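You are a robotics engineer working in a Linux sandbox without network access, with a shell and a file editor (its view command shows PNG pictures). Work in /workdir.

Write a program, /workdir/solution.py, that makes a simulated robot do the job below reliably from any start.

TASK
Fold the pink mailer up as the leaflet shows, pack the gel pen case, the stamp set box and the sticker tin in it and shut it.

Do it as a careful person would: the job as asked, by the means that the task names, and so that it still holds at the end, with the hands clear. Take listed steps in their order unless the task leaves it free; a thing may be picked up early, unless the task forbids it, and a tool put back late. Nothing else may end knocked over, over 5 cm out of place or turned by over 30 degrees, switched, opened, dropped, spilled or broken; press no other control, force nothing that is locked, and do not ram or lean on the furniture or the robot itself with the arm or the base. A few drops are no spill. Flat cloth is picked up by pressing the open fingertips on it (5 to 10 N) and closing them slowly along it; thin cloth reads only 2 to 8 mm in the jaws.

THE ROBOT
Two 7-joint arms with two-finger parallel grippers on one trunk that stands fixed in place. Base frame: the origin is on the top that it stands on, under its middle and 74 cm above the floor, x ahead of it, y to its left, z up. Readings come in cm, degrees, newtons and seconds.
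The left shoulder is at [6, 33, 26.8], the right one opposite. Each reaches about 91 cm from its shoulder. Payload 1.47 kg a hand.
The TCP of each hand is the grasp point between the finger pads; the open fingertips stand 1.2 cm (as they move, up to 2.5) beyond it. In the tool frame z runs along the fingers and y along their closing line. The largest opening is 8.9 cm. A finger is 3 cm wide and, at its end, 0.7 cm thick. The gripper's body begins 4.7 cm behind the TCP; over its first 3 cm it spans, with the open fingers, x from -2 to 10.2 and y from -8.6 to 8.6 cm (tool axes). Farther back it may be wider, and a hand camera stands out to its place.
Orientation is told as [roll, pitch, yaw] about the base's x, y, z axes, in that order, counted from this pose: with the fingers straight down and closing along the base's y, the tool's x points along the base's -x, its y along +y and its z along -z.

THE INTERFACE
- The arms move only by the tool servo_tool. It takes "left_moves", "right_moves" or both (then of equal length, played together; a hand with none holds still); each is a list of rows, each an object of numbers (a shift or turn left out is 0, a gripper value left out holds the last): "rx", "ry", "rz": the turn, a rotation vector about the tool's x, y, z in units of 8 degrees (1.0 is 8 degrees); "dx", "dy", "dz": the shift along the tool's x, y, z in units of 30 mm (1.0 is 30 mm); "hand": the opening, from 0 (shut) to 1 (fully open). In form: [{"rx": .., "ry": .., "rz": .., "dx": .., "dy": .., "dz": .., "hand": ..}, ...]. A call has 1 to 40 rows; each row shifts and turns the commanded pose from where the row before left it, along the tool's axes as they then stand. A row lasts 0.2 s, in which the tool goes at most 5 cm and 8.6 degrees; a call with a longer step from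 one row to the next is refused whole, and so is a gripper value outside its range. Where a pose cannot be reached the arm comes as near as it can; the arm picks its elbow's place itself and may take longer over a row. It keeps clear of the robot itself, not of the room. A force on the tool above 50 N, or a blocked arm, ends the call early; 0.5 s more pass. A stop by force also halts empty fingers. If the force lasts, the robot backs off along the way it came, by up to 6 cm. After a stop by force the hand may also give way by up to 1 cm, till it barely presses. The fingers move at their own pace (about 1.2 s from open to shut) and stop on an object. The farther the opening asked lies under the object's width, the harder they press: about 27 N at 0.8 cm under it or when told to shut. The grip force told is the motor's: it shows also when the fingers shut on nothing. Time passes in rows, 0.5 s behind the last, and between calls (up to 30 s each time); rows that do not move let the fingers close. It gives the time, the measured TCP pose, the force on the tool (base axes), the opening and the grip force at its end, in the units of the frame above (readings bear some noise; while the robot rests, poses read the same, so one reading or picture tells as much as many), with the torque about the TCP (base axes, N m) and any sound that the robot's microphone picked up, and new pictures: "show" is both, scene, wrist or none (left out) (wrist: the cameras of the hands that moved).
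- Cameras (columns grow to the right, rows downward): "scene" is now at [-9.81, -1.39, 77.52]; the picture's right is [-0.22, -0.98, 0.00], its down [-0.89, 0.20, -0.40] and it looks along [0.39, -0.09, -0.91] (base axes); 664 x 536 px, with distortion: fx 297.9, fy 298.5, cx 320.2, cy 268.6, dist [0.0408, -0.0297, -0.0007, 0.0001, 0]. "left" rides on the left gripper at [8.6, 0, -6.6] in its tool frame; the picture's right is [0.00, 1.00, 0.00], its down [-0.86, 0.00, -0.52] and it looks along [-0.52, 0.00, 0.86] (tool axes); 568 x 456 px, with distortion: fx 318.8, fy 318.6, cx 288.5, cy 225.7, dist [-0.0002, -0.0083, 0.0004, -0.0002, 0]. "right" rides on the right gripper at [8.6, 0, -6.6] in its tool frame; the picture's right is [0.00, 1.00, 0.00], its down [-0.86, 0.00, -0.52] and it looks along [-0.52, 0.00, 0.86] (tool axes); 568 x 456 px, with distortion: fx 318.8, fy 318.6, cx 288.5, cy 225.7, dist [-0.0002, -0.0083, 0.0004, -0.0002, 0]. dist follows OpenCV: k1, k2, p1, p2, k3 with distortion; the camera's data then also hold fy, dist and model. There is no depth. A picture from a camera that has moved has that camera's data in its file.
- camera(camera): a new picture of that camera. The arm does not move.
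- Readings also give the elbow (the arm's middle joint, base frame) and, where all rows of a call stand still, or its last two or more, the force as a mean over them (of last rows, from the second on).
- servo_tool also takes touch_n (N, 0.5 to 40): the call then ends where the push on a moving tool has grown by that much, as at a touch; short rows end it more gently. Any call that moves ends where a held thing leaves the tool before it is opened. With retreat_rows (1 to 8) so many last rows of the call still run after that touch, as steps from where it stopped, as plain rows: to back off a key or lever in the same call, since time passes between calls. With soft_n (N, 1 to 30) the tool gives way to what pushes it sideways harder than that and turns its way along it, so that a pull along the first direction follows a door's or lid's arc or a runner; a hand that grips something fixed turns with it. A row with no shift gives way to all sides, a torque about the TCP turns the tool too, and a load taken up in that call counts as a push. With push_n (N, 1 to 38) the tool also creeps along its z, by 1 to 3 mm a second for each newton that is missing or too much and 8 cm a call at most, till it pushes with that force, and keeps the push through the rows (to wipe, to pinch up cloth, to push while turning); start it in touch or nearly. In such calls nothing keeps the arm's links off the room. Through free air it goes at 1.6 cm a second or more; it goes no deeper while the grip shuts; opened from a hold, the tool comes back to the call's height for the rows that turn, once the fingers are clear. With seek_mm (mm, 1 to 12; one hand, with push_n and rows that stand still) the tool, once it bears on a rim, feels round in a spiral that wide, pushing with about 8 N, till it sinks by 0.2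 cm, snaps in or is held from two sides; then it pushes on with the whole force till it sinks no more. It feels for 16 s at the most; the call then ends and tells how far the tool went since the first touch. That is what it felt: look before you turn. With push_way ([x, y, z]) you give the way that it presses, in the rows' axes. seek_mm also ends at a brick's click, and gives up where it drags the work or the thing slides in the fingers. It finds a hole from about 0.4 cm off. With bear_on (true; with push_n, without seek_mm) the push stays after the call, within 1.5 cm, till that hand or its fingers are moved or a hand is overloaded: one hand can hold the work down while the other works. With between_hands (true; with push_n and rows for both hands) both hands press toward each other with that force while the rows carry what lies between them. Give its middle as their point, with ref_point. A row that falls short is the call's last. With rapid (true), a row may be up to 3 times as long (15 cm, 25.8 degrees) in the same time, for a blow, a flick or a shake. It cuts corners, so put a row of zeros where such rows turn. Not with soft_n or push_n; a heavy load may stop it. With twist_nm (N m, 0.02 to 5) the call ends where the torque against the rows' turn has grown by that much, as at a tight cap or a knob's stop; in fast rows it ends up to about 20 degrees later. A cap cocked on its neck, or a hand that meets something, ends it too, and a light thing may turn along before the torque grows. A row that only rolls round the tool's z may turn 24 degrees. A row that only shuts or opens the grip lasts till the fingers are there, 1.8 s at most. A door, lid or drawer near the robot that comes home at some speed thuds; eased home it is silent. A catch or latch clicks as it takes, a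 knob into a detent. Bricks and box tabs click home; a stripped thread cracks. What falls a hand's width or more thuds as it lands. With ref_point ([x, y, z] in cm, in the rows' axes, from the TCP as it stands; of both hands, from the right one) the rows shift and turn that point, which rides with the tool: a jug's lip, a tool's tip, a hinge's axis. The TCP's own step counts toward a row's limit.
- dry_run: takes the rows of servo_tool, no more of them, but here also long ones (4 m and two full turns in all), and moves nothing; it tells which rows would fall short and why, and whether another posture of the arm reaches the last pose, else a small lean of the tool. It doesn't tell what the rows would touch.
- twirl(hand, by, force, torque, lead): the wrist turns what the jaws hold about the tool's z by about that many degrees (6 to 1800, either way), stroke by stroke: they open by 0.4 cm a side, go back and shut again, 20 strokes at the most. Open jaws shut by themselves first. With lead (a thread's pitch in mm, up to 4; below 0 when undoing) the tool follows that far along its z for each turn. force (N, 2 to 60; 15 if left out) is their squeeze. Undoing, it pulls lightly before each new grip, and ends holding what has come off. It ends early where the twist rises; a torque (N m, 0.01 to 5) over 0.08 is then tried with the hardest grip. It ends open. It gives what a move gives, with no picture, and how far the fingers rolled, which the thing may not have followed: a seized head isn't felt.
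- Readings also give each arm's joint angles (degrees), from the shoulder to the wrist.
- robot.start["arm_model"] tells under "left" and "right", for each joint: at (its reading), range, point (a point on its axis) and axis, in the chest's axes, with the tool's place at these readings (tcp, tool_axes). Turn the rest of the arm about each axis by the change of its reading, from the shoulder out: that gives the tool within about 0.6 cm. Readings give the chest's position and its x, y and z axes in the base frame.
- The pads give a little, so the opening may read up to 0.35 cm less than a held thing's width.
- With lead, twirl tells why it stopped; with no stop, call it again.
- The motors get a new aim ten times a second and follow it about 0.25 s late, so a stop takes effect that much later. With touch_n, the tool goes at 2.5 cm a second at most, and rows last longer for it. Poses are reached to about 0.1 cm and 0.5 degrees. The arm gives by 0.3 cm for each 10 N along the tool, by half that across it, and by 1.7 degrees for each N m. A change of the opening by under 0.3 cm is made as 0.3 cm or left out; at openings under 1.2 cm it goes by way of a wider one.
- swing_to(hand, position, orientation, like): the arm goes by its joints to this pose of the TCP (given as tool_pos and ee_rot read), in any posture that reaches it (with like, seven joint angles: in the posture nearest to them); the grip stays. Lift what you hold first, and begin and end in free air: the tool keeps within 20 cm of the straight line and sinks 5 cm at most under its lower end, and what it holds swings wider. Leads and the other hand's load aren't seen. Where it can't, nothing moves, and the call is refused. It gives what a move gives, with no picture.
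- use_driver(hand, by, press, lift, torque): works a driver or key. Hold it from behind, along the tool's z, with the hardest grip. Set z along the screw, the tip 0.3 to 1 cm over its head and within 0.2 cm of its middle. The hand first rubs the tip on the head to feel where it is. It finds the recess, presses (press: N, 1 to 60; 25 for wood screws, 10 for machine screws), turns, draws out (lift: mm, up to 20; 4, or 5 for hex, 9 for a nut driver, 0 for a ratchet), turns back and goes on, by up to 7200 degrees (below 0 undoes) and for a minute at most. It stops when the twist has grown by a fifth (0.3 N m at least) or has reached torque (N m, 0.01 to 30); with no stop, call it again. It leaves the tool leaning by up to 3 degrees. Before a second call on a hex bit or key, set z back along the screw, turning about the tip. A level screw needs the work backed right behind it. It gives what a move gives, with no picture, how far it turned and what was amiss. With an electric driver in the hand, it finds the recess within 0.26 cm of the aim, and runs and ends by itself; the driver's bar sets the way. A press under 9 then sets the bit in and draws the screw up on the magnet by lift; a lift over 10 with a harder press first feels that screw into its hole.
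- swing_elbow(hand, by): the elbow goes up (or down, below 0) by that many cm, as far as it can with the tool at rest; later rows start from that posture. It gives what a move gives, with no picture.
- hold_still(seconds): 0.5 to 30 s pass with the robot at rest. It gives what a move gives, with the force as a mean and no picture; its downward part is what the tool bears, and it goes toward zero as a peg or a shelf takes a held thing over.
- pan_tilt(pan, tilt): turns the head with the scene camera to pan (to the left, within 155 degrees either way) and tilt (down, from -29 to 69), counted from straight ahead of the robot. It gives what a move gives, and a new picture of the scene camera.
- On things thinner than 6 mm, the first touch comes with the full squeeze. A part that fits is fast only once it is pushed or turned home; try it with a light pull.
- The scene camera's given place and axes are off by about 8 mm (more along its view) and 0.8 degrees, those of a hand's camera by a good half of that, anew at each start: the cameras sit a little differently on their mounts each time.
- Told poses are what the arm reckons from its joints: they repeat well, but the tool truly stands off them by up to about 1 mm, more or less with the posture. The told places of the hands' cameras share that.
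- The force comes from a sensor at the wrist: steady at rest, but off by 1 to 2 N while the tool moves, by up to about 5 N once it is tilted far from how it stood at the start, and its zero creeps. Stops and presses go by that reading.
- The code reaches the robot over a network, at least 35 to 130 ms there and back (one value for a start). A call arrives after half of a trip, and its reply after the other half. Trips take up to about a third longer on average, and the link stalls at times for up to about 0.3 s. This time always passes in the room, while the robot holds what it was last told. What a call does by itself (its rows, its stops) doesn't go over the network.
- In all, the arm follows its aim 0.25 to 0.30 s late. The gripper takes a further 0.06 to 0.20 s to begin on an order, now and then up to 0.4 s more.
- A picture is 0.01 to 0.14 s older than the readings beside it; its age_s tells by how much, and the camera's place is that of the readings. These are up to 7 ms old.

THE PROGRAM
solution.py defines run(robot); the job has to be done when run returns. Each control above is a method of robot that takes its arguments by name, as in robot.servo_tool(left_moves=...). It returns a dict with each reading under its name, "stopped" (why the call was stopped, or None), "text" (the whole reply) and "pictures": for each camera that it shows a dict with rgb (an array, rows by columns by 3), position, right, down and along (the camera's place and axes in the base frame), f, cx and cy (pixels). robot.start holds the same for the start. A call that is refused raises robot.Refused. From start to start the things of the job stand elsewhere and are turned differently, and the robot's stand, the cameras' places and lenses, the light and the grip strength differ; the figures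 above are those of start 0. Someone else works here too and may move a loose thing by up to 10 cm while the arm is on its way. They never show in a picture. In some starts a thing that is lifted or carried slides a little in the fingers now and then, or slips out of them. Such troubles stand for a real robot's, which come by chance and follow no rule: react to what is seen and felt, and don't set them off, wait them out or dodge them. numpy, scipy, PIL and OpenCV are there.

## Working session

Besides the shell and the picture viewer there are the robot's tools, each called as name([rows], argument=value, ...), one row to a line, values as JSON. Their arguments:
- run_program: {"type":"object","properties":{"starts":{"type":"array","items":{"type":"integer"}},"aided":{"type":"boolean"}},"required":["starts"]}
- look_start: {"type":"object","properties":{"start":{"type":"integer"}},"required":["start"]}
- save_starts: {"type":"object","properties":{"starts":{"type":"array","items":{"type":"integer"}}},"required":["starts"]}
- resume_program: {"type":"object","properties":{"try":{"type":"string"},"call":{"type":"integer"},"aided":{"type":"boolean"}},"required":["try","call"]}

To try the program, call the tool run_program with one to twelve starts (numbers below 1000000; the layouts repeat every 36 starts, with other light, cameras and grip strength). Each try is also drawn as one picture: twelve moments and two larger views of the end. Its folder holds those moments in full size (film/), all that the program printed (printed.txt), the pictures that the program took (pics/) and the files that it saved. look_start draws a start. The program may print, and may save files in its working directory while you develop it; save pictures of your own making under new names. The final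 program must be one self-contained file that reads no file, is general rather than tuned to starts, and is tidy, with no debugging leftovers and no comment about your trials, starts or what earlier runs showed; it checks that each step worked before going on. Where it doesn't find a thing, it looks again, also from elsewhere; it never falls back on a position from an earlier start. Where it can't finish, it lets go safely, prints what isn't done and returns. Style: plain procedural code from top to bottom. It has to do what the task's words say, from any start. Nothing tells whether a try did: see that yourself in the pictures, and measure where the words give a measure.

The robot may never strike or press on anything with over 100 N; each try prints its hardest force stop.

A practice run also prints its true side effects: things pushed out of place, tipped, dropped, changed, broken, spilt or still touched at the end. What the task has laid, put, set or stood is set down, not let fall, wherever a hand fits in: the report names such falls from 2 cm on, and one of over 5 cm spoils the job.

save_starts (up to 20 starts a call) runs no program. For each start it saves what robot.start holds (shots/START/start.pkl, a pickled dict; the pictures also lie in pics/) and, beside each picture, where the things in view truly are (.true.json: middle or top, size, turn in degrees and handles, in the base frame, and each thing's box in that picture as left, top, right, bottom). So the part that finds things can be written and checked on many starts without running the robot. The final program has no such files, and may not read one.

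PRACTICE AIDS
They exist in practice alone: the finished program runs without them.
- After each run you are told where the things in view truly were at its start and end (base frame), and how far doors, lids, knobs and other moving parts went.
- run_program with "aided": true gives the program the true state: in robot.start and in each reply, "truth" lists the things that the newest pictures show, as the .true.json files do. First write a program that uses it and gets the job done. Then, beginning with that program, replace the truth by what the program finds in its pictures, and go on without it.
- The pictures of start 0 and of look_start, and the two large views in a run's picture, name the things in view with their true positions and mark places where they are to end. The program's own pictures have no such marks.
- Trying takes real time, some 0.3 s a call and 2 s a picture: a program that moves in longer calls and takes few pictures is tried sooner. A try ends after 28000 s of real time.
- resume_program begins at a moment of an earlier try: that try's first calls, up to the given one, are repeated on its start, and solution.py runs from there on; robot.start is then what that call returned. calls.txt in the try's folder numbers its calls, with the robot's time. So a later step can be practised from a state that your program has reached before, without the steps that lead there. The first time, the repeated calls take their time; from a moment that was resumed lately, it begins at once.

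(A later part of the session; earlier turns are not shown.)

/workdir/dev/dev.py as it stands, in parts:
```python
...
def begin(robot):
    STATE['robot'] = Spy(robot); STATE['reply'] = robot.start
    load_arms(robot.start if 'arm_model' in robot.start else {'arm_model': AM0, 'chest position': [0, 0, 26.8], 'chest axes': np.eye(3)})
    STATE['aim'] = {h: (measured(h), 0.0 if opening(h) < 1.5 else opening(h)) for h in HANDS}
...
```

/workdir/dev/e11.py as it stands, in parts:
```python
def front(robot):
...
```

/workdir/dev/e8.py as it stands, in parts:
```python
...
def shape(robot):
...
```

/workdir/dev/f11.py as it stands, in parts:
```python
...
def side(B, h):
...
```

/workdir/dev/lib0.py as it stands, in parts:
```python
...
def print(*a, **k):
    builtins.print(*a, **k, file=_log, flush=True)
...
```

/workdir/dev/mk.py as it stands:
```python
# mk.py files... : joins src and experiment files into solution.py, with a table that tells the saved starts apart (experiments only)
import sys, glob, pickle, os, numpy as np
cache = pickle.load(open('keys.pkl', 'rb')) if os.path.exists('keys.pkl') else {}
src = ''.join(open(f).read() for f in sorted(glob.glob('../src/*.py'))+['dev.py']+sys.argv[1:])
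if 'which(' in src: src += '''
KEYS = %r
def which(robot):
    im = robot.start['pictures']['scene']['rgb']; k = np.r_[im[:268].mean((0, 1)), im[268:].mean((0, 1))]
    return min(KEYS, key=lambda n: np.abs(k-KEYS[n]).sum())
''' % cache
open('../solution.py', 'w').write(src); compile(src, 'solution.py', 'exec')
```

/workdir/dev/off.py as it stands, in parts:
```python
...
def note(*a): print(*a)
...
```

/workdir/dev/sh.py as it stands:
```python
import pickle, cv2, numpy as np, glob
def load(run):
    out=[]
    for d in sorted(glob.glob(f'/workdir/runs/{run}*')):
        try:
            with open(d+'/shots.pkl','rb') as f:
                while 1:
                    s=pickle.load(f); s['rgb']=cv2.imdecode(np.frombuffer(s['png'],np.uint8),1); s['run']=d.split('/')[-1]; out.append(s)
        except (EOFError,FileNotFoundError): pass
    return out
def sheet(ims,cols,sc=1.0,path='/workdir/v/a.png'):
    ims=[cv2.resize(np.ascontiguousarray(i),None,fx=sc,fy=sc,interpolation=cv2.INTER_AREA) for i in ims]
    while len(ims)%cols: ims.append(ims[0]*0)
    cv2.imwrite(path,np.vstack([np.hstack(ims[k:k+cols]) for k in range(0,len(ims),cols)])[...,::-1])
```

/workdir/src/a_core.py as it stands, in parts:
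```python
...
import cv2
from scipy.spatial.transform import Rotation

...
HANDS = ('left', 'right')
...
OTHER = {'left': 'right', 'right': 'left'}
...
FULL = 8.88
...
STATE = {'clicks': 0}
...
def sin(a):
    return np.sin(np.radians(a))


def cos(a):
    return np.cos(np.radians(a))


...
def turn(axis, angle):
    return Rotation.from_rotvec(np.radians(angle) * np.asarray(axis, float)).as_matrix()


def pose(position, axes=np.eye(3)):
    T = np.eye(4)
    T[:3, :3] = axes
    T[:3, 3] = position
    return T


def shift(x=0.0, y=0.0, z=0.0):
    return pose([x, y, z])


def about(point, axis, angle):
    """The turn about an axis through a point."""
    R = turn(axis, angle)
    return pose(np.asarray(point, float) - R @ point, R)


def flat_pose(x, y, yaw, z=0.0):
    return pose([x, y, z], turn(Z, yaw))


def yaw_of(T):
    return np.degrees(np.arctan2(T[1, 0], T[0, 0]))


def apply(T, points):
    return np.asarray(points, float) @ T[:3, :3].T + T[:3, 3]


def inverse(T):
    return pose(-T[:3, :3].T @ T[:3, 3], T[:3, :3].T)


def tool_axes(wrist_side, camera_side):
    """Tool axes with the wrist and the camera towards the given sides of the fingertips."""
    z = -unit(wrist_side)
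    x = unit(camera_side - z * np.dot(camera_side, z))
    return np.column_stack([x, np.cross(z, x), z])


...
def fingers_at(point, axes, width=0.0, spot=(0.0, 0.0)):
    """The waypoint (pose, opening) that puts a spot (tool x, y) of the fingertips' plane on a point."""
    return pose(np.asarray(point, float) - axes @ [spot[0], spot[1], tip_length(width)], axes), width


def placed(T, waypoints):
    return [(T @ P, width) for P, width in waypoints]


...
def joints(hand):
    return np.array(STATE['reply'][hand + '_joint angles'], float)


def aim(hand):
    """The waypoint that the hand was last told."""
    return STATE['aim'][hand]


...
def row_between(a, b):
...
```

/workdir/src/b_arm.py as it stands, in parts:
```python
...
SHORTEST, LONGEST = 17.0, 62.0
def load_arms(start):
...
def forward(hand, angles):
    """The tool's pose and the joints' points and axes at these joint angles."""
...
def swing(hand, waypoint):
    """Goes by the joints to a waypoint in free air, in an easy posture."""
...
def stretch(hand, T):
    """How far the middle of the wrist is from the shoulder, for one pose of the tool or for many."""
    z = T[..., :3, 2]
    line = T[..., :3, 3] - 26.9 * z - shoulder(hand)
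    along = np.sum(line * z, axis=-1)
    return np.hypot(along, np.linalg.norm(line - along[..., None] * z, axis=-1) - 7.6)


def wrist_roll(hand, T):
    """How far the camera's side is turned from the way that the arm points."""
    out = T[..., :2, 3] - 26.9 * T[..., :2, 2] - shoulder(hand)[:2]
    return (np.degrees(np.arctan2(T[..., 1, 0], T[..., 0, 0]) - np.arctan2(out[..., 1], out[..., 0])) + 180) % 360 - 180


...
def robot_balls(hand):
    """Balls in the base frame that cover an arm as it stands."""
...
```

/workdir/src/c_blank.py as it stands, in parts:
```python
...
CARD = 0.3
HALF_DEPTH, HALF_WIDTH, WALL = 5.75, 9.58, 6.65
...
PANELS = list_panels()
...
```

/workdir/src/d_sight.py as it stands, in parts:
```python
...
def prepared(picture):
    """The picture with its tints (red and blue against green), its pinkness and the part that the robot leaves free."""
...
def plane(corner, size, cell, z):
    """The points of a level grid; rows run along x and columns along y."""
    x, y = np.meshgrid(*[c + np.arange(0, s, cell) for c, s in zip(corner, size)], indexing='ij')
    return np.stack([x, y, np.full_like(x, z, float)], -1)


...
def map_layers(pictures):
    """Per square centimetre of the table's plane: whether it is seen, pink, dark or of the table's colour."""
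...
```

```bash
cd /workdir; cat > src/e_ways.py <<'E'
# ---------------------------------------------------------------- the hands' ways round the mailer
# A way is a list of waypoints in the mailer's frame, for the left hand. The right hand takes its mirror image.

MIRROR = np.diag([1.0, -1.0, 1.0, 1.0])
RIM = 7.0
HINGE = np.array([-HALF_DEPTH, 0, 6.89])


def sided(hand, way):
    return way if hand == 'left' else [(MIRROR @ T @ MIRROR, width) for T, width in way]


def leaning(lean, camera=X, ahead=0.0):
    """Tool axes with the wrist leaning out to the side, and perhaps a little to the front."""
    return turn(Y, ahead) @ tool_axes(Z * cos(lean) + Y * sin(lean), camera)


def pokes(points, lean=52):
    """Shut fingers that come in from the side."""
    return [fingers_at(point, leaning(lean)) for point in points]


def prop(point, axes):
    """Shut fingers with their lowest corner on a point."""
    return fingers_at(point, axes, 0.0, -np.sign(np.round(axes[2, :2], 3)) * [1.4, 0.6])


def pad(x, y, z, tilt, width=FULL, lean=0.0):
    """The front finger's tip on a point, the hand closing across the front wall."""
    axes = leaning(lean, Y, tilt)
    return fingers_at([x, y, z], axes, width, (0, width / 2 * np.sign(axes[0, 1])))


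def front_pinch(y=4.0, z=3.0, width=0.0):
    return fingers_at([HALF_DEPTH, y, z], leaning(15, Y), max(width, CARD))[0], width


def straddle(x, y, z, width):
    """Fingers on either side of a side wall."""
    return fingers_at([x, y, z], leaning(0, X, 4), width)


def roller(y, z, lean, width):
    """The inner finger's tip on a point, the hand closing across a side wall."""
    axes = leaning(lean, X, 4)
    return fingers_at([0.5, y, z], axes, width, (0, -np.sign(axes[1, 1]) * width / 2))


def on_rim(y, z):
    return fingers_at([0, y, z], leaning(20, Y), FULL, (-1.5, 0))


def edges(points, y=2.0, edge=-1, ahead=6):
    """The rear (-1) or front (1) lower corner of shut fingers on points (x, z)."""
    axes = leaning(50, X, ahead)
    return [fingers_at([x, y, z], axes, 0.0, (1.5 * edge, -0.65 * np.sign(axes[2, 1]))) for x, z in points]


LOOKOUT = pokes([(6, 17, 22)], 25)
OVERLOOK = [fingers_at([-4, 11, 24], leaning(15, -Y))]


def lifting_way(y, start=8):
    """The pad carries the front wall's edge up and ends astride the upright wall."""
    way = []
    for angle in (8, 16, 24, 32, 42, 52, 64, 76, 88):
        x, z = HALF_DEPTH + 0.15 * sin(angle) + WALL * cos(angle), 0.15 - 0.15 * cos(angle) + WALL * sin(angle)
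        tilt, bite = np.interp(angle, [64, 88], [15, 0]), np.interp(angle, [32, 50], [0.5, 0.1])
        lag, late = np.interp(angle, [8, 42, 88], [0.7, 0.9, 3.6]), np.interp(angle, [52, 88], [0, 1])
        if angle >= start:
            way.append(pad(x - bite - lag * sin(tilt) / cos(tilt), y + late * (4 - y), max(0.25, z - lag), tilt, lean=15 * late))
    return way + [pad(6.0, 4, 3.0, 0, 1.5, 15)]


def tipped(angle):
    """How the front wall moves when the floor is tipped over the back crease and the wall is kept nearly upright."""
    return (shift(z=-np.interp(angle, [60, 90], [0, 0.15])) @ about([-HALF_DEPTH, 0, CARD / 2], -Y, angle)
            @ about([HALF_DEPTH, 0, CARD / 2], -Y, min(5, angle / 9) - angle))


def ear_way(end, wall, up):
    """Round an ear of the front (1) or back (-1) wall, which stands at an angle, folding it in."""
    sweep = [(-2.6 if end > 0 else -3.3, 13.3), (1.0, 13.1), (3.5, 11.6), (5.2, 9.6), (5.0, 7.5), (4.0, 5.9), (2.9, 5.2)]
    return pokes([(end * (HALF_DEPTH + up * cos(wall) - inside * sin(wall)), y,
                   CARD / 2 + up * sin(wall) + max(0, inside - 1.5) * cos(wall)) for inside, y in sweep])


TO_FRONT_EAR = pokes([(8.4, 16, 11)])
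TO_BACK_EAR = pokes([(1, 6, 3), (0, 9, 3.5), (0, 12, 5), (-1, 17.5, 4), (-9.5, 17.5, 3)])
FROM_BACK_EAR = pokes([(-2, 5.4, 3), (-1.2, 5.4, 9), (0, 17.5, 11)])
RIGHTING_BACK = pokes([(-15, 17.5, 12), (-15, 12.8, 12), (-6, 12.8, 13.5), (-11, 12.8, 13.5), (-11, 17.5, 13.5), (0, 17.5, 13)])
UNDER_SIDE = [roller(26, 11, 42, 0), roller(25, 2.8, 42, 0), roller(21.6, 2.8, 42, 0)]
SIDE_UP = [roller(9.7 + 12.3 * cos(a), 12.3 * sin(a), 43, np.interp(a, [10, 85], [0, 5.0])) for a in (25, 40, 55, 70, 85)]
SIDE_OVER = [roller(*row) for row in (
    (9.0, 11.0, 40, 5.0), (7.4, 10.0, 30, 4.8), (6.6, 8.8, 20, 4.6), (6.5, 7.0, 10, 4.5), (6.5, 5.8, 0, 4.4), (6.5, 4.2, 0, 3.9),
    (6.5, 2.3, 0, 3.5), *[(9.8 - width, 2.3, 0, width) for width in np.arange(3.1, 1.2, -0.3)], (8.75, 2.3, 0, 1.0))]


def wing_way(lid, last=1.7):
    """Round a wing of the lid, which leans forward by an angle, folding it in; and the way out again."""
    sweep = [(7, 19), (-2.8, 19), (-2.8, 13), (1.3, 13), (4.0, 11.2), (5.6, 8.6), (5.0, 6.3), (3.6, 4.6), (last, 3.8)]
    tilt = about(HINGE, Y, lid)
    return [pokes(apply(tilt, [(x - HALF_DEPTH, y, 12.5) for x, y in part])) for part in (sweep, [(5.7, 4.5), (8.2, 7), (8.7, 17)])]


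def lid_spot(lid, along):
    """A point (x, z) on the lid's outside."""
    return apply(about(HINGE, Y, lid), HINGE + [-CARD / 2, 0, along])[::2]


TUCK_BEND = edges([(9.7, 7.3), (9.7, 4.5), (9.7, 1.8), (8.9, 2.6), (8.0, 4.0), (6.9, 5.8), (5.8, 7.4), (4.4, 7.8)])
TUCK_ROUND = edges([(6.5, 7.6), (10, 8), (10.5, 14), (6.3, 14.5)])
TUCK_IN = edges([(6.3, 12), (5.6, 10.8), (4.4, 10.3), (4.3, 9), (4.5, 7.5)])
LID_HOME = edges([(7, 8), (7, 14)]) + edges([(4, 14)] + [lid_spot(a, 10) for a in (70, 78, 85, 90, 91.5)], 2, 1, 0)


def item_grasp(end, lean):
    """Fingers across an item, in the frame under its middle, with the camera over one end and the wrist leaning to the other."""
    axes = tool_axes(Z * cos(lean) - end * X * sin(lean), end * X)
    return pose([0, 0, 0.45 + 1.5 * sin(lean)], axes)


E
cat > src/f_plan.py <<'E'
# ---------------------------------------------------------------- choosing where to work

COLUMNS = np.array([(6.0, 33.0, 6.3), (6.0, -33.0, 6.3), (-7.0, 0.0, 5.5)])
COARSE_HAND = np.array([(0, 0, 1.2, 1.6), (0, 3, -6.5, 3.2), (0, -3, -6.5, 3.2), (8.8, 0, -6.8, 3.0), (0, 0, -13, 5.5), (0, 0, -25, 5.2)])
STEPS = np.array([1.5, 1.5, 6.0])


def map_room(pictures, B):
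    """Notes how far each spot of the table is from its edge and from the low and the tall things on it."""
    seen, pink, dark, table = (layer > 0.5 for layer in map_layers(pictures))
    cells = plane(MAP_CORNER, MAP_SIZE, 1.0, 0.0)
    blank = np.zeros(seen.shape, np.uint8)
    for outline in BLANK_OUTLINES:
        cv2.fillPoly(blank, [np.round(apply(B, [(*p, 0) for p in outline])[:, 1::-1] - MAP_CORNER[::-1]).astype(np.int32)], 1)
    parts, _ = ndimage.label(ndimage.binary_opening(seen & ~dark, iterations=2))
    top = parts == np.bincount(parts[(blank > 0) & (parts > 0)]).argmax()
    hull = cv2.convexHull(np.argwhere(ndimage.binary_opening(top & table, iterations=1))[:, ::-1].astype(np.int32))
    top = cv2.fillPoly(np.zeros_like(blank), [hull], 1) > 0
    things = ndimage.binary_opening(top & seen & ~table & ~dark & ~ndimage.binary_dilation(blank, iterations=3), np.ones((2, 2)))
    low = np.min([np.linalg.norm(cells - I[:3, 3], axis=-1) for I in STATE['items'].values()], 0) < 12
    STATE['room'] = {'table': ndimage.distance_transform_edt(top) - ndimage.distance_transform_edt(~top)}
    for name, mask in (('low', things & low), ('tall', things & ~low)):
        mask[0, 0] = True
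        mask = ndimage.binary_fill_holes(ndimage.binary_closing(mask, iterations=2) | mask)
        STATE['room'][name] = ndimage.distance_transform_edt(~mask) - ndimage.distance_transform_edt(mask)


def room(name, points):
    cells = (points[..., :2] - MAP_CORNER).reshape(-1, 2).T
    return ndimage.map_coordinates(STATE['room'][name], cells, order=1, mode='nearest').reshape(points.shape[:-1])


def carried(frames, points):
    """Points as they lie in each of many frames."""
    return np.einsum('nij,kj->nki', frames[:, :3, :3], np.asarray(points, float)) + frames[:, None, :3, 3]


def column_gap(points):
    return np.min([np.hypot(points[..., 0] - x, points[..., 1] - y) - radius for x, y, radius in COLUMNS], 0)


def leeway(hand, frames, way):
    """For each frame, the least room (cm) that the arm has along a way: to its limits, the robot and the things around."""
    least = np.full(len(frames), np.inf)
    radii = COARSE_HAND[:, 3]
    for T, _ in way:
        poses = frames @ T
        length, balls = stretch(hand, poses), carried(poses, COARSE_HAND[:, :3])
        gaps = [column_gap(balls) - radii - 3] + [np.hypot(np.maximum(room(name, balls), 0), np.maximum(balls[..., 2] - top, 0)) - radii + 1.5
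                                                   for name, top in (('low', 1.5), ('tall', 8))]
        least = np.min([least, LONGEST + 1 - length, length - SHORTEST, (174 - np.abs(wrist_roll(hand, poses))) / 5, *np.min(gaps, 2)], 0)
    return least


def worry(gap, wanted=3.0):
    return np.maximum(wanted - gap, 0) ** 2 + 25 * np.maximum(-gap, 0)


def unease(hand, frames, way):
    return worry(leeway(hand, frames, sided(hand, way)))


def lying_points(names):
    """Points round the edges of those panels whose names hold one of these words."""
    numbers = [number for number, name in enumerate(PANELS) if any(word in name for word in names)]
    return RIM_POINTS[np.isin(RIM_PANEL, numbers), 0][::6]


def crowding(frames, names):
    """How badly these panels, lying flat, would run into things, or the floor over the table's edge."""
    points = carried(frames, lying_points(names))
    corners = carried(frames, [(*corner, 0) for corner in PANELS['floor'][3]])
    return 2 * worry(np.minimum(room('low', points), room('tall', points)).min(1) - 0.5, 2.0) + worry(room('table', corners).min(1), 2.0)


def lifting_choices():
    """Props on the floor for the helping hand, each with the place where the leading hand then lifts the front wall."""
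    return [(prop([-3, y, CARD], turn(Z, back) @ leaning(lean)), 8.5 - y)
            for lean in (35, 48) for y in (4.5, 8.0) for back in (30, 5, 55)]


def tipping_choices():
    """Props on the back wall for the helping hand."""
    return [prop([-10.5, y, CARD], turn(Z, back) @ leaning(lean, -Y)) for lean, back, y in ((40, 45, 5), (48, 30, 6), (48, 12, 7.5))]


def lifting_unease(lead, frames):
    leading = {y: unease(lead, frames, [pad(13, y, 0, 3), pad(13, y, 0.3, 15), front_pinch()]) for y in (4.0, 0.5)}
    return np.array([unease(OTHER[lead], frames, [spot]) + leading[y] + 0.3 * k for k, (spot, y) in enumerate(lifting_choices())])


def tipping_unease(lead, frames):
    way = [(tipped(angle) @ front_pinch()[0], 0) for angle in (0, 90, 138)]
    swept = column_gap(carried(frames, lying_points(('tuck', 'wing', 'back ear', 'inner')))).min(1)
    return (np.array([unease(OTHER[lead], frames, [spot]) + k for k, spot in enumerate(tipping_choices())])
            + unease(lead, frames, way) + worry(swept - 0.5, 2.0))


def walls_unease(lead, frames):
    both = ear_way(1, 90, 3)[::6] + TO_BACK_EAR[-1:] + [UNDER_SIDE[1], SIDE_UP[-1], SIDE_OVER[-1]]
    return unease(lead, frames, both + [front_pinch()]) + unease(OTHER[lead], frames, both + RIGHTING_BACK[:1])


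def grasps():
    return [item_grasp(end, lean) for lean in (0, 20) for end in (1, -1)]


def grasp_leeway(hand, frames):
    """For each grasp and each frame of an item, the room that the arm has, less a toll for leaning."""
    return np.array([leeway(hand, frames, [(shift(z=z) @ G @ shift(z=-2), 0) for z in (3, 12)]) - (k >= 2) for k, G in enumerate(grasps())])


def closing_unease(lead, frames):
    total = unease(lead, frames, [front_pinch(2), wing_way(-15)[0][1], TUCK_BEND[2], LID_HOME[-1]])
    total += unease(OTHER[lead], frames, [wing_way(-15)[0][1], on_rim(9.1, RIM)])
    putting = {hand: grasp_leeway(hand, frames @ flat_pose(0, 0, 90)).reshape(2, 2, -1).max(1) for hand in HANDS}
    for I in STATE['items'].values():
        taking = {hand: grasp_leeway(hand, I[None]).reshape(2, 2, 1).max(1) for hand in HANDS}
        total += worry(np.max([np.minimum(taking[hand], putting[hand]) for hand in HANDS], (0, 1))) / 2
        x, y, _ = np.einsum('nji,nj->in', frames[:, :3, :3], I[:3, 3] - frames[:, :3, 3])
        total += worry(np.hypot(np.maximum(np.abs(x + 3) - 8.5, 0), np.maximum(np.abs(y) - 14.2, 0)) - 7, 5.0) / 3
    return total


def grid_round(B):
    """Poses of the mailer round its present one."""
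    offsets = np.stack(np.meshgrid(*[np.arange(-n, n + 1) for n in (16, 22, 11)], indexing='ij'), -1)
    spots = offsets * STEPS + [B[0, 3], B[1, 3], yaw_of(B)]
    frames = np.tile(np.eye(4), (spots.size // 3, 1, 1))
    frames[:, :2, 3] = spots.reshape(-1, 3)[:, :2]
    frames[:, :3, :3] = Rotation.from_euler('z', spots.reshape(-1, 3)[:, 2:], degrees=True).as_matrix()
    return spots, frames


def cheapest_path(spots, toll, cost):
    """The poses from the grid's middle to where the cost, with the tolls on the way there, is least."""
    toll, cost = toll.reshape(spots.shape[:3]), cost.reshape(spots.shape[:3])
    start = tuple(np.array(toll.shape) // 2)
    strides = 0.1 * np.linalg.norm(np.indices((3, 3, 3)) - 1, axis=0)
    total = np.full(toll.shape, 1e9)
    total[start] = -1.0
    for _ in range(60):
        total = np.minimum(total, ndimage.grey_erosion(total, structure=-strides, mode='nearest') + toll)
    cell = np.unravel_index(np.argmin(total + cost - 2 * (total < -0.99)), total.shape)
    STATE['planned'] = total[cell], cost[cell], np.ravel_multi_index(cell, total.shape)
    path = [spots[cell]]
    padded = np.pad(total, 1, constant_values=1e9)
    while cell != start:
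        near = padded[tuple(slice(c, c + 3) for c in cell)] + strides
        near[1, 1, 1] = 1e9
        cell = tuple(np.array(cell) + np.unravel_index(np.argmin(near), near.shape) - 1)
        path.append(spots[cell])
    path = np.array(path[::-1])
    path[1:-1] = (path[:-2] + path[1:-1] + path[2:]) / 3
    return [flat_pose(*spot) for spot in path[1:]]


FLAT, WALLED, FORMED = ('floor', 'outer', 'inner', 'back', 'wing', 'tuck'), ('floor', 'outer', 'inner'), ('floor',)


def plan_slide(lead, lying):
    """Where to slide the mailer by its front wall for the next stage, with an eye on the later ones."""
    spots, frames = grid_round(STATE['box'])
    crowded = crowding(frames, lying)
    cost = closing_unease(lead, frames)
    if lying != FORMED:
        cost = 0.2 * np.minimum(cost, 30) + walls_unease(lead, frames)
    if lying == FLAT:
        cost = 0.2 * np.minimum(cost, 30) + tipping_unease(lead, frames).min(0)
    return cheapest_path(spots, 0.05 * (crowded + unease(lead, frames, [front_pinch()])), cost + crowded)


E
sed -i 's/^from scipy.spatial.transform import Rotation/from scipy import ndimage\nfrom scipy.spatial.transform import Rotation/' src/a_core.py
cd dev; cat > q0.py <<'E'
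from off import *
import pickle, lay
def setup(i):
    st=pickle.load(open(f'../shots/{i}/start.pkl','rb')); STATE['reply']=st; load_arms(st); STATE['mount']['scene']=np.zeros(6)
    p=prepared(dict(st['pictures']['scene'],hand='scene',balls=np.vstack([robot_balls(h)*[1,1,1,1.25] for h in HANDS]+[[[-7,0,z,6] for z in range(0,60,4)]])))
    T=lay.things(i); m=T['pink mailer']; B=flat_pose(*m['centre'][:2],m['yaw']%180-90)
    STATE['items']={n:flat_pose(*T[n]['centre'][:2],T[n]['yaw'],BOARD) for n in ITEMS}
    map_room([p],B)
    # truth for the board, caddy
    cells=plane(MAP_CORNER,MAP_SIZE,1.0,0.0); S=STATE['items']['stamp set box']; q=apply(inverse(S),cells); mask=(abs(q[...,0])<8.3)&(abs(q[...,1])<13.3)
    STATE['room']['low']=ndimage.distance_transform_edt(~mask)-ndimage.distance_transform_edt(mask)
    mask=np.zeros_like(mask); mask[0,0]=1
    for n in ('caddy','burnisher'):
        if n in T: q=apply(inverse(flat_pose(*T[n]['centre'][:2],T[n]['yaw'])),cells); mask|=(abs(q[...,0])<T[n]['size'][0]/2+.5)&(abs(q[...,1])<T[n]['size'][1]/2+.5)
    STATE['room']['tall']=ndimage.distance_transform_edt(~mask)-ndimage.distance_transform_edt(mask)
    return B
f=lambda B:f'({B[0,3]:3.0f} {B[1,3]:3.0f} {yaw_of(B):3.0f})'
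if __name__=='__main__':
  for i in map(int,sys.argv[1:]):
    B=setup(i); t=time.time(); lead='right' if B[1,3]<0 else 'left'
    out=f'{i:2d} {f(B)} lift '+' '.join(f'{h[0]}{lifting_unease(h,B[None]).min():.0f}/{lifting_unease(h,B[None]).argmin()}' for h in (lead,OTHER[lead]))
    for lying,fn in ((FLAT,lambda F:tipping_unease(lead,F).min(0)),(WALLED,lambda F:walls_unease(lead,F)),(FORMED,lambda F:closing_unease(lead,F))):
        STATE['box']=B; path=plan_slide(lead,lying); B=path[-1] if path else B
        out+=f" | {f(B) if path else '     stay    '} p{STATE['planned'][0]:4.1f} u{fn(B[None])[0]:3.0f} c{crowding(B[None],lying)[0]:3.0f}"
    print(out,f'{time.time()-t:.0f}s',flush=True)
E
(python3 q0.py $(seq 0 17) > /tmp/a.txt & python3 q0.py $(seq 18 35) > /tmp/b.txt; wait); cat /tmp/a.txt /tmp/b.txt
```

```text
 0 ( 29 -28  35) lift r0/1 l44/0 | ( 44 -26  17) p 0.2 u  0 c  0 |      stay     p-1.0 u  0 c  0 |      stay     p-1.0 u  0 c  0 8s
 1 ( 34 -19  -6) lift r0/0 l9/10 | ( 34  -7  48) p 0.2 u  0 c  0 | ( 37 -20 -12) p 0.5 u  0 c  0 |      stay     p-1.0 u  0 c  0 7s
 2 ( 30 -11  35) lift r0/0 l47/1 | ( 44  -9  -7) p 0.3 u  0 c  0 |      stay     p-1.0 u  0 c  0 |      stay     p-1.0 u  0 c  0 8s
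 3 ( 68 -44  16) lift r368/9 l2025/0 | ( 44 -53 -38) p 3.8 u  0 c  1 | ( 29 -38   4) p 1.4 u  0 c  0 |      stay     p-1.0 u  0 c  0 8s
 4 ( 26 -30   4) lift r0/0 l2/7 | ( 26 -61 -26) p 1.3 u  2 c  0 | ( 29 -38  -2) p 0.7 u  0 c  0 |      stay     p-1.0 u  0 c  0 8s
 5 ( 30 -32  23) lift r0/1 l35/0 | ( 44 -29  17) p 0.1 u  0 c  0 |      stay     p-1.0 u  0 c  0 |      stay     p-1.0 u  0 c  0 7s
 6 ( 20   9  40) lift l322/0 r43/5 | ( 26  -2  82) p16.0 u  0 c  0 | ( 28 -30  16) p 3.8 u  5 c  0 | ( 31 -30  -2) p-0.6 u  1 c  0 7s
 7 ( 37 -55  14) lift r3/10 l1177/0 | ( 40 -52 -16) p-0.4 u  0 c  0 | ( 42 -30 -10) p 0.6 u  0 c  0 |      stay     p-1.0 u  1 c  0 8s
 8 ( 29 -22 -17) lift r4/0 l205/10 | ( 43 -32   1) p 0.3 u  4 c  0 |      stay     p-1.0 u  1 c  0 |      stay     p-1.0 u  0 c  0 8s
 9 ( 40 -24   7) lift r0/0 l20/0 | ( 37 -57 -17) p260.3 u  1 c  0 | ( 20 -44 -11) p 0.5 u 13 c  0 | ( 28 -50  -5) p-0.3 u  0 c  0 8s
10 ( 25 -18 -34) lift r252/0 l334/8 | ( 44 -10 -10) p 8.5 u  0 c  0 |      stay     p-1.0 u  0 c  0 |      stay     p-1.0 u 15 c  0 8s
11 ( 18 -16 -45) lift r645/0 l156/8 | ( 28   3  21) p92.2 u 71 c 34 | ( 28  33  -3) p 1.5 u  0 c  0 |      stay     p-1.0 u  0 c  0 8s
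12 ( 26 -23 -34) lift r213/0 l552/10 | ( 44 -26   8) p 5.6 u  0 c  0 |      stay     p-1.0 u  0 c  0 |      stay     p-1.0 u  1 c  0 7s
13 ( 20 -22  -2) lift r171/0 l97/10 | ( 44 -25  10) p 4.5 u  0 c  0 |      stay     p-1.0 u  0 c  0 |      stay     p-1.0 u  1 c  0 7s
14 ( 38  20  21) lift l0/0 r217/7 | ( 36   9 -39) p 0.3 u  0 c  0 | ( 39  21   9) p 0.2 u  0 c  0 |      stay     p-1.0 u  0 c  0 7s
15 ( 24 -19 -14) lift r128/0 l355/10 | ( 45 -10  -8) p 2.1 u  0 c  0 |      stay     p-1.0 u  0 c  0 |      stay     p-1.0 u  7 c  0 8s
16 ( 28 -55  -8) lift r2/4 l1359/0 | ( 37 -55 -26) p-0.3 u  0 c  0 | ( 40 -30 -14) p 1.0 u  0 c  1 | ( 30 -49  -2) p 0.7 u  1 c  0 8s
17 ( 34 -48 -35) lift r0/0 l1513/1 | ( 35 -56 -17) p-0.2 u  1 c  0 | ( 31 -36 -23) p 0.6 u  1 c  0 |      stay     p-1.0 u  0 c  0 8s
18 ( 31 -28  -1) lift r0/0 l26/1 | ( 43 -28   5) p-0.1 u  1 c  1 |      stay     p-1.0 u  0 c  1 |      stay     p-1.0 u  0 c  1 8s
19 ( 44 -57  -3) lift r25/9 l1968/0 | ( 50 -48   9) p25.8 u  1 c  3 | ( 50 -25 -15) p 0.8 u  5 c  1 | ( 50  -7 -15) p 0.5 u  7 c  1 7s
20 ( 30 -26  22) lift r0/0 l8/1 | ( 44 -24  16) p-0.0 u  0 c  0 |      stay     p-1.0 u  0 c  0 |      stay     p-1.0 u  0 c  0 8s
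21 ( 26 -21 -28) lift r174/0 l475/10 | (  2 -48  20) p 5.8 u  8 c  0 | ( 26 -39  -4) p 1.0 u  0 c  0 | ( 30 -39  -4) p-0.7 u 24 c  0 8s
22 ( 24 -16  31) lift r0/1 l48/4 | ( 43 -23  19) p 0.6 u  0 c  0 |      stay     p-1.0 u  0 c  0 |      stay     p-1.0 u  1 c  0 8s
23 ( 23 -31  32) lift r9/10 l27/0 | ( 44 -28   8) p 0.6 u  0 c  0 |      stay     p-1.0 u  0 c  0 |      stay     p-1.0 u  0 c  0 7s
24 ( 28 -29  31) lift r0/1 l30/0 | ( 45 -28  19) p 0.2 u  0 c  0 |      stay     p-1.0 u  0 c  0 |      stay     p-1.0 u  0 c  0 7s
25 ( 31 -20   4) lift r0/0 l3/7 | ( 43 -23  16) p-0.1 u  0 c  0 |      stay     p-1.0 u  0 c  0 |      stay     p-1.0 u  0 c  0 7s
26 ( 28 -27  39) lift r1/1 l15/0 | ( 34  -6  57) p 0.7 u  0 c  0 | ( 40 -20  -9) p 0.7 u  0 c  0 |      stay     p-1.0 u  5 c  0 7s
27 ( 33 -27  -8) lift r0/0 l99/7 | ( 45 -27   4) p-0.1 u  0 c  0 |      stay     p-1.0 u  0 c  0 |      stay     p-1.0 u  2 c  0 7s
28 ( 36 -36  37) lift r0/1 l39/0 | ( 39 -53 -17) p 0.6 u  0 c  0 | ( 26 -39  -5) p 0.3 u  1 c  0 |      stay     p-1.0 u  1 c  0 8s
29 ( 28 -53 -14) lift r1/3 l1320/0 | ( 38 -55 -20) p-0.2 u  0 c  0 | ( 17 -44 -14) p 0.9 u 33 c  4 | ( 22 -49 -20) p-0.5 u  0 c  0 8s
30 ( 35 -51 -31) lift r1/3 l1774/0 | ( 34 -56 -13) p-0.5 u  2 c  0 | ( 38 -26 -13) p 1.1 u  0 c  0 |      stay     p-1.0 u  3 c  0 7s
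31 ( 34 -25 -30) lift r0/0 l519/7 | ( 45 -25   6) p-0.1 u  0 c  0 |      stay     p-1.0 u  0 c  0 |      stay     p-1.0 u  0 c  0 7s
32 ( 40 -24  -1) lift r0/0 l104/1 | ( 44 -30  -1) p-0.4 u  1 c  1 |      stay     p-1.0 u  0 c  1 |      stay     p-1.0 u  0 c  1 7s
33 ( 25 -24 -36) lift r243/0 l565/10 | ( 45 -27   6) p 7.1 u  0 c  0 |      stay     p-1.0 u  0 c  0 |      stay     p-1.0 u  0 c  0 8s
34 ( 30 -20 -25) lift r19/0 l427/10 | ( 46 -12 -13) p 0.4 u  0 c  0 |      stay     p-1.0 u  0 c  0 |      stay     p-1.0 u  1 c  0 8s
35 ( 25 -30  15) lift r0/1 l7/1 | ( 44 -30   9) p 0.3 u  0 c  0 |      stay     p-1.0 u  0 c  0 |      stay     p-1.0 u  0 c  0 8s
```

```bash
cd /workdir/dev; cat > h1.py <<'E'
def dry(hand, way):
    pts=[aim(hand)]+way
    r=STATE['robot'].r.dry_run(**{hand+'_moves':[row_between(a,b) for a,b in zip(pts,pts[1:])]})
    return r
def run(robot):
    begin(robot)
    for h in HANDS: swing(h, sided(h,[fingers_at((38,36,45), tool_axes(Z*cos(15)-X*sin(15),X))])[0])
    h='right'
    for q in (0,5,10,20,30,40):
        a=joints(h); a[3]=q; _,p,_=forward(h,a); note('J4',q,np.linalg.norm(p[5]-p[0]).round(1))
    def show(tag,B,way,h='right'):
        w=placed(B,sided(h,way)); r=dry(h,w); t=r['text'] if isinstance(r,dict) else str(r)
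        T=np.array([p for p,_ in w]); balls=carried(T,COARSE_HAND[:,:3])
        note(tag,'str',stretch(h,T).round(0)[1:],'roll',wrist_roll(h,T).round(0)[1:],'col',(column_gap(balls)-COARSE_HAND[:,3]).min(1).round(0)[1:],'::',t.replace('\n',' ')[:330])
    for n,b in {10:(25,-18,-34),11:(18,-16,-45),12:(26,-23,-34),13:(20,-22,-2),15:(24,-19,-14),21:(26,-21,-28),33:(25,-24,-36),34:(30,-20,-25),23:(23,-31,32)}.items():
        show(f'lift{n}',flat_pose(*b),pokes([(12,12,16)],10)+[pad(13,4,7,3),pad(13,4,0,3),pad(13,4,.3,15),lifting_way(4)[4],front_pinch()])
    for b in ((40,-19,-10),(36,-19,-10),(33,-19,0),(33,-15,0),(33,-15,10),(30,-15,10),(36,-25,0),(36,-25,15),(40,-33,0),(38,-40,0),(33,-10,-10)):
        show(f'tip{b}',flat_pose(*b),pokes([(12,12,16)],10)+[(tipped(a)@front_pinch()[0],0) for a in (0,90,120,138)])
E
python3 mk.py h1.py
```

```text
(no output)
```

run_program(starts=[37])

```text
start 37: the program ran to its end; ended at 8 s after 22 calls; force stops 0; side effects: none; picture: runs/048_start37/film.png
truly, at the start (base frame, cm): pink mailer middle [34.3, -18.9, 0.2], turned 84.0 degrees; gel pen case middle [21.3, 22.8, 1.4], turned 74.0 degrees; pink mailer inside top [33.9, -18.8, 0.3], turned 84.0 degrees; stamp set box middle [29.5, 20.4, 1.5], turned 74.0 degrees; sticker tin middle [37.6, 18.1, 1.4], turned 74.0 degrees; order board middle [29.5, 20.4, 0.3], turned 74.0 degrees; pink mailer right inner wall middle [36.6, 1.2, 0.2], turned to 0.0 degrees (shut 90.0, open 0.0); pink mailer right outer wall middle [35.8, -6.0, 0.2], turned to -0.0 degrees (shut 90.0, open 0.0); pink mailer right front ear middle [44.5, -8.2, 0.2], turned to -0.0 degrees (shut 90.0, open 0.0); pink mailer right wall top middle [36.2, -2.4, 0.2],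 turned to 0.0 degrees (shut 90.0, open 0.0); pink mailer front wall middle [43.3, -19.9, 0.2], turned to 0.0 degrees (shut 90.0, open 0.0); pink mailer right back ear middle [26.7, -6.2, 0.2], turned to 0.0 degrees (shut 90.0, open 0.0); pink mailer back wall middle [25.2, -17.9, 0.2], turned to -0.0 degrees (shut 90.0, open 0.0); pink mailer right lid wing middle [17.6, -6.0, 0.2], turned to 0.0 degrees (shut 90.0, open 0.0); pink mailer left front ear middle [41.9, -31.6, 0.2], turned to -0.0 degrees (shut 90.0, open 0.0); pink mailer left outer wall middle [32.8, -31.8, 0.2], turned to -0.0 degrees (shut 90.0, open 0.0)
truly, at the end (base frame, cm): pink mailer middle [34.3, -18.9, 0.2], turned 84.0 degrees; gel pen case middle [21.3, 22.8, 1.4], turned 74.0 degrees; pink mailer inside top [33.9, -18.8, 0.3], turned 84.0 degrees; stamp set box middle [29.5, 20.4, 1.5], turned 74.0 degrees; sticker tin middle [37.6, 18.1, 1.4], turned 74.0 degrees
truly, parts that move: pink mailer right inner wall turns from 90 (shut) to 0 (open) degrees: 0 at the start, 0 to 0 on the way, 0 at the end; pink mailer right outer wall turns from 90 (shut) to 0 (open) degrees: -0 at the start, -0 to -0 on the way, -0 at the end; pink mailer right front ear turns from 90 (shut) to 0 (open) degrees: -0 at the start, -0 to -0 on the way, -0 at the end; pink mailer right wall top turns from 90 (shut) to 0 (open) degrees: 0 at the start, 0 to 0 on the way, 0 at the end; pink mailer front wall turns from 90 (shut) to 0 (open) degrees: 0 at the start, 0 to 0 on the way, 0 at the end; pink mailer right back ear turns from 90 (shut) to 0 (open) degrees: 0 at the start, 0 to 0 on the way, 0 at the end; pink mailer back wall turns from 90 (shut) to 0 (open) degrees: -0 at the start, -0 to -0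 on the way, -0 at the end; pink mailer right lid wing turns from 90 (shut) to 0 (open) degrees: 0 at the start, 0 to 0 on the way, 0 at the end
```

```bash
cd /workdir; cat $(ls -d runs/* | tail -1)/log.txt
```

```text
J4 0 63.6
J4 5 64.1
J4 10 64.5
J4 20 64.9
J4 30 64.8
J4 40 64.2
lift10 str [20. 18. 23. 22. 10.] roll [-138. -138. -129. -133. -131.] col [10. 10. 12.  9.  6.] :: right hand would fall short: row 6 (row 6: the arm would meet the robot's body; short by 0.2 cm and 4.0 degrees; another posture of the arm reaches the last pose)
lift11 str [13. 10. 14. 13.  3.] roll [-159. -159. -143. -150. -166.] col [ 0.  0.  1. -0. -3.] :: right hand would fall short: row 1, 2, 3, 4, 5, 6 (row 1: the arm would meet the robot's body; short by 1.1 cm and 1.0 degrees; no clear posture reaches the last pose from here; it does with the tool turned by [-21.0, 21.0, 0.0] degrees about the base axes)
lift12 str [21. 19. 24. 22. 12.] roll [-126. -126. -120. -123. -115.] col [12. 12. 13. 11.  7.] :: right hand would fall short: row 6 (row 6: the arm would meet the robot's body; short by 0.3 cm and 6.0 degrees; no clear posture reaches the last pose from here; it does with the tool turned by [-8.0, -12.0, -4.0] degrees about the base axes)
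lift13 str [19. 17. 23. 22. 13.] roll [-108. -108. -104. -106.  -90.] col [11. 11. 13. 11.  8.] :: every row is in reach
lift15 str [22. 20. 26. 24. 14.] roll [-120. -120. -115. -117. -108.] col [14. 14. 16. 13.  9.] :: every row is in reach
lift21 str [22. 20. 25. 24. 13.] roll [-126. -126. -120. -122. -115.] col [13. 13. 15. 12.  8.] :: every row is in reach
lift33 str [19. 17. 23. 21. 10.] roll [-126. -126. -119. -122. -113.] col [11. 11. 12. 10.  6.] :: right hand would fall short: row 6 (row 6: joint 4 at its end (1 is at the shoulder); short by 0.2 cm and 4.0 degrees; no clear posture reaches the last pose from here; it does with the tool turned by [-9.0, -12.0, -4.0] degrees about the base axes)
lift34 str [26. 24. 30. 28. 17.] roll [-124. -124. -119. -121. -115.] col [18. 18. 19. 17. 13.] :: every row is in reach
lift23 str [22. 20. 26. 25. 22.] roll [-66. -66. -70. -69. -48.] col [15. 15. 16. 14. 13.] :: every row is in reach
tip(40, -19, -10) str [30. 22. 17. 14.] roll [-102. -108. -114. -119.] col [26. 13.  8.  5.] :: every row is in reach
tip(36, -19, -10) str [26. 19. 15. 11.] roll [-103. -110. -119. -125.] col [22.  9.  4.  1.] :: right hand would fall short: row 5 (row 5: joint 2, 4, 7 at its end (1 is at the shoulder); short by 0.8 cm and 0.0 degrees; another posture of the arm reaches the last pose)
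tip(33, -19, 0) str [26. 18. 14. 11.] roll [ -94.  -96.  -99. -102.] col [21.  7.  2. -1.] :: right hand would fall short: row 5 (row 5: the arm would meet the robot's body; short by 3.3 cm and 0.0 degrees; another posture of the arm reaches the last pose)
tip(33, -15, 0) str [26. 19. 14. 11.] roll [-101. -108. -115. -121.] col [22.  8.  3.  1.] :: right hand would fall short: row 5 (row 5: joint 2, 4 at its end (1 is at the shoulder); short by 1.3 cm and 0.0 degrees; another posture of the arm reaches the last pose)
tip(33, -15, 10) str [28. 20. 15. 12.] roll [-92. -93. -94. -95.] col [24. 10.  4.  2.] :: right hand would fall short: row 5 (row 5: the arm would meet the robot's body; short by 1.9 cm and 0.0 degrees; another posture of the arm reaches the last pose)
tip(30, -15, 10) str [25. 18. 14. 11.] roll [ -93.  -95.  -98. -100.] col [21.  7.  1. -1.] :: right hand would fall short: row 5 (row 5: the arm would meet the robot's body; short by 3.4 cm and 0.0 degrees; another posture of the arm reaches the last pose)
tip(36, -25, 0) str [29. 21. 16. 13.] roll [-84. -79. -76. -73.] col [23. 10.  5.  2.] :: right hand would fall short: row 5 (row 5: the arm would meet the robot's body; short by 1.0 cm and 0.0 degrees; another posture of the arm reaches the last pose)
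tip(36, -25, 15) str [31. 24. 20. 16.] roll [-72. -61. -54. -49.] col [25. 13.  7.  5.] :: every row is in reach
tip(40, -33, 0) str [34. 26. 21. 18.] roll [-74. -64. -58. -54.] col [28. 16. 10.  7.] :: every row is in reach
tip(38, -40, 0) str [35. 28. 24. 21.] roll [-64. -50. -42. -38.] col [28. 16. 12. 10.] :: every row is in reach
tip(33, -10, -10) str [25. 20. 16. 14.] roll [-119. -137. -151. -159.] col [21. 10.  7.  5.] :: every row is in reach
```

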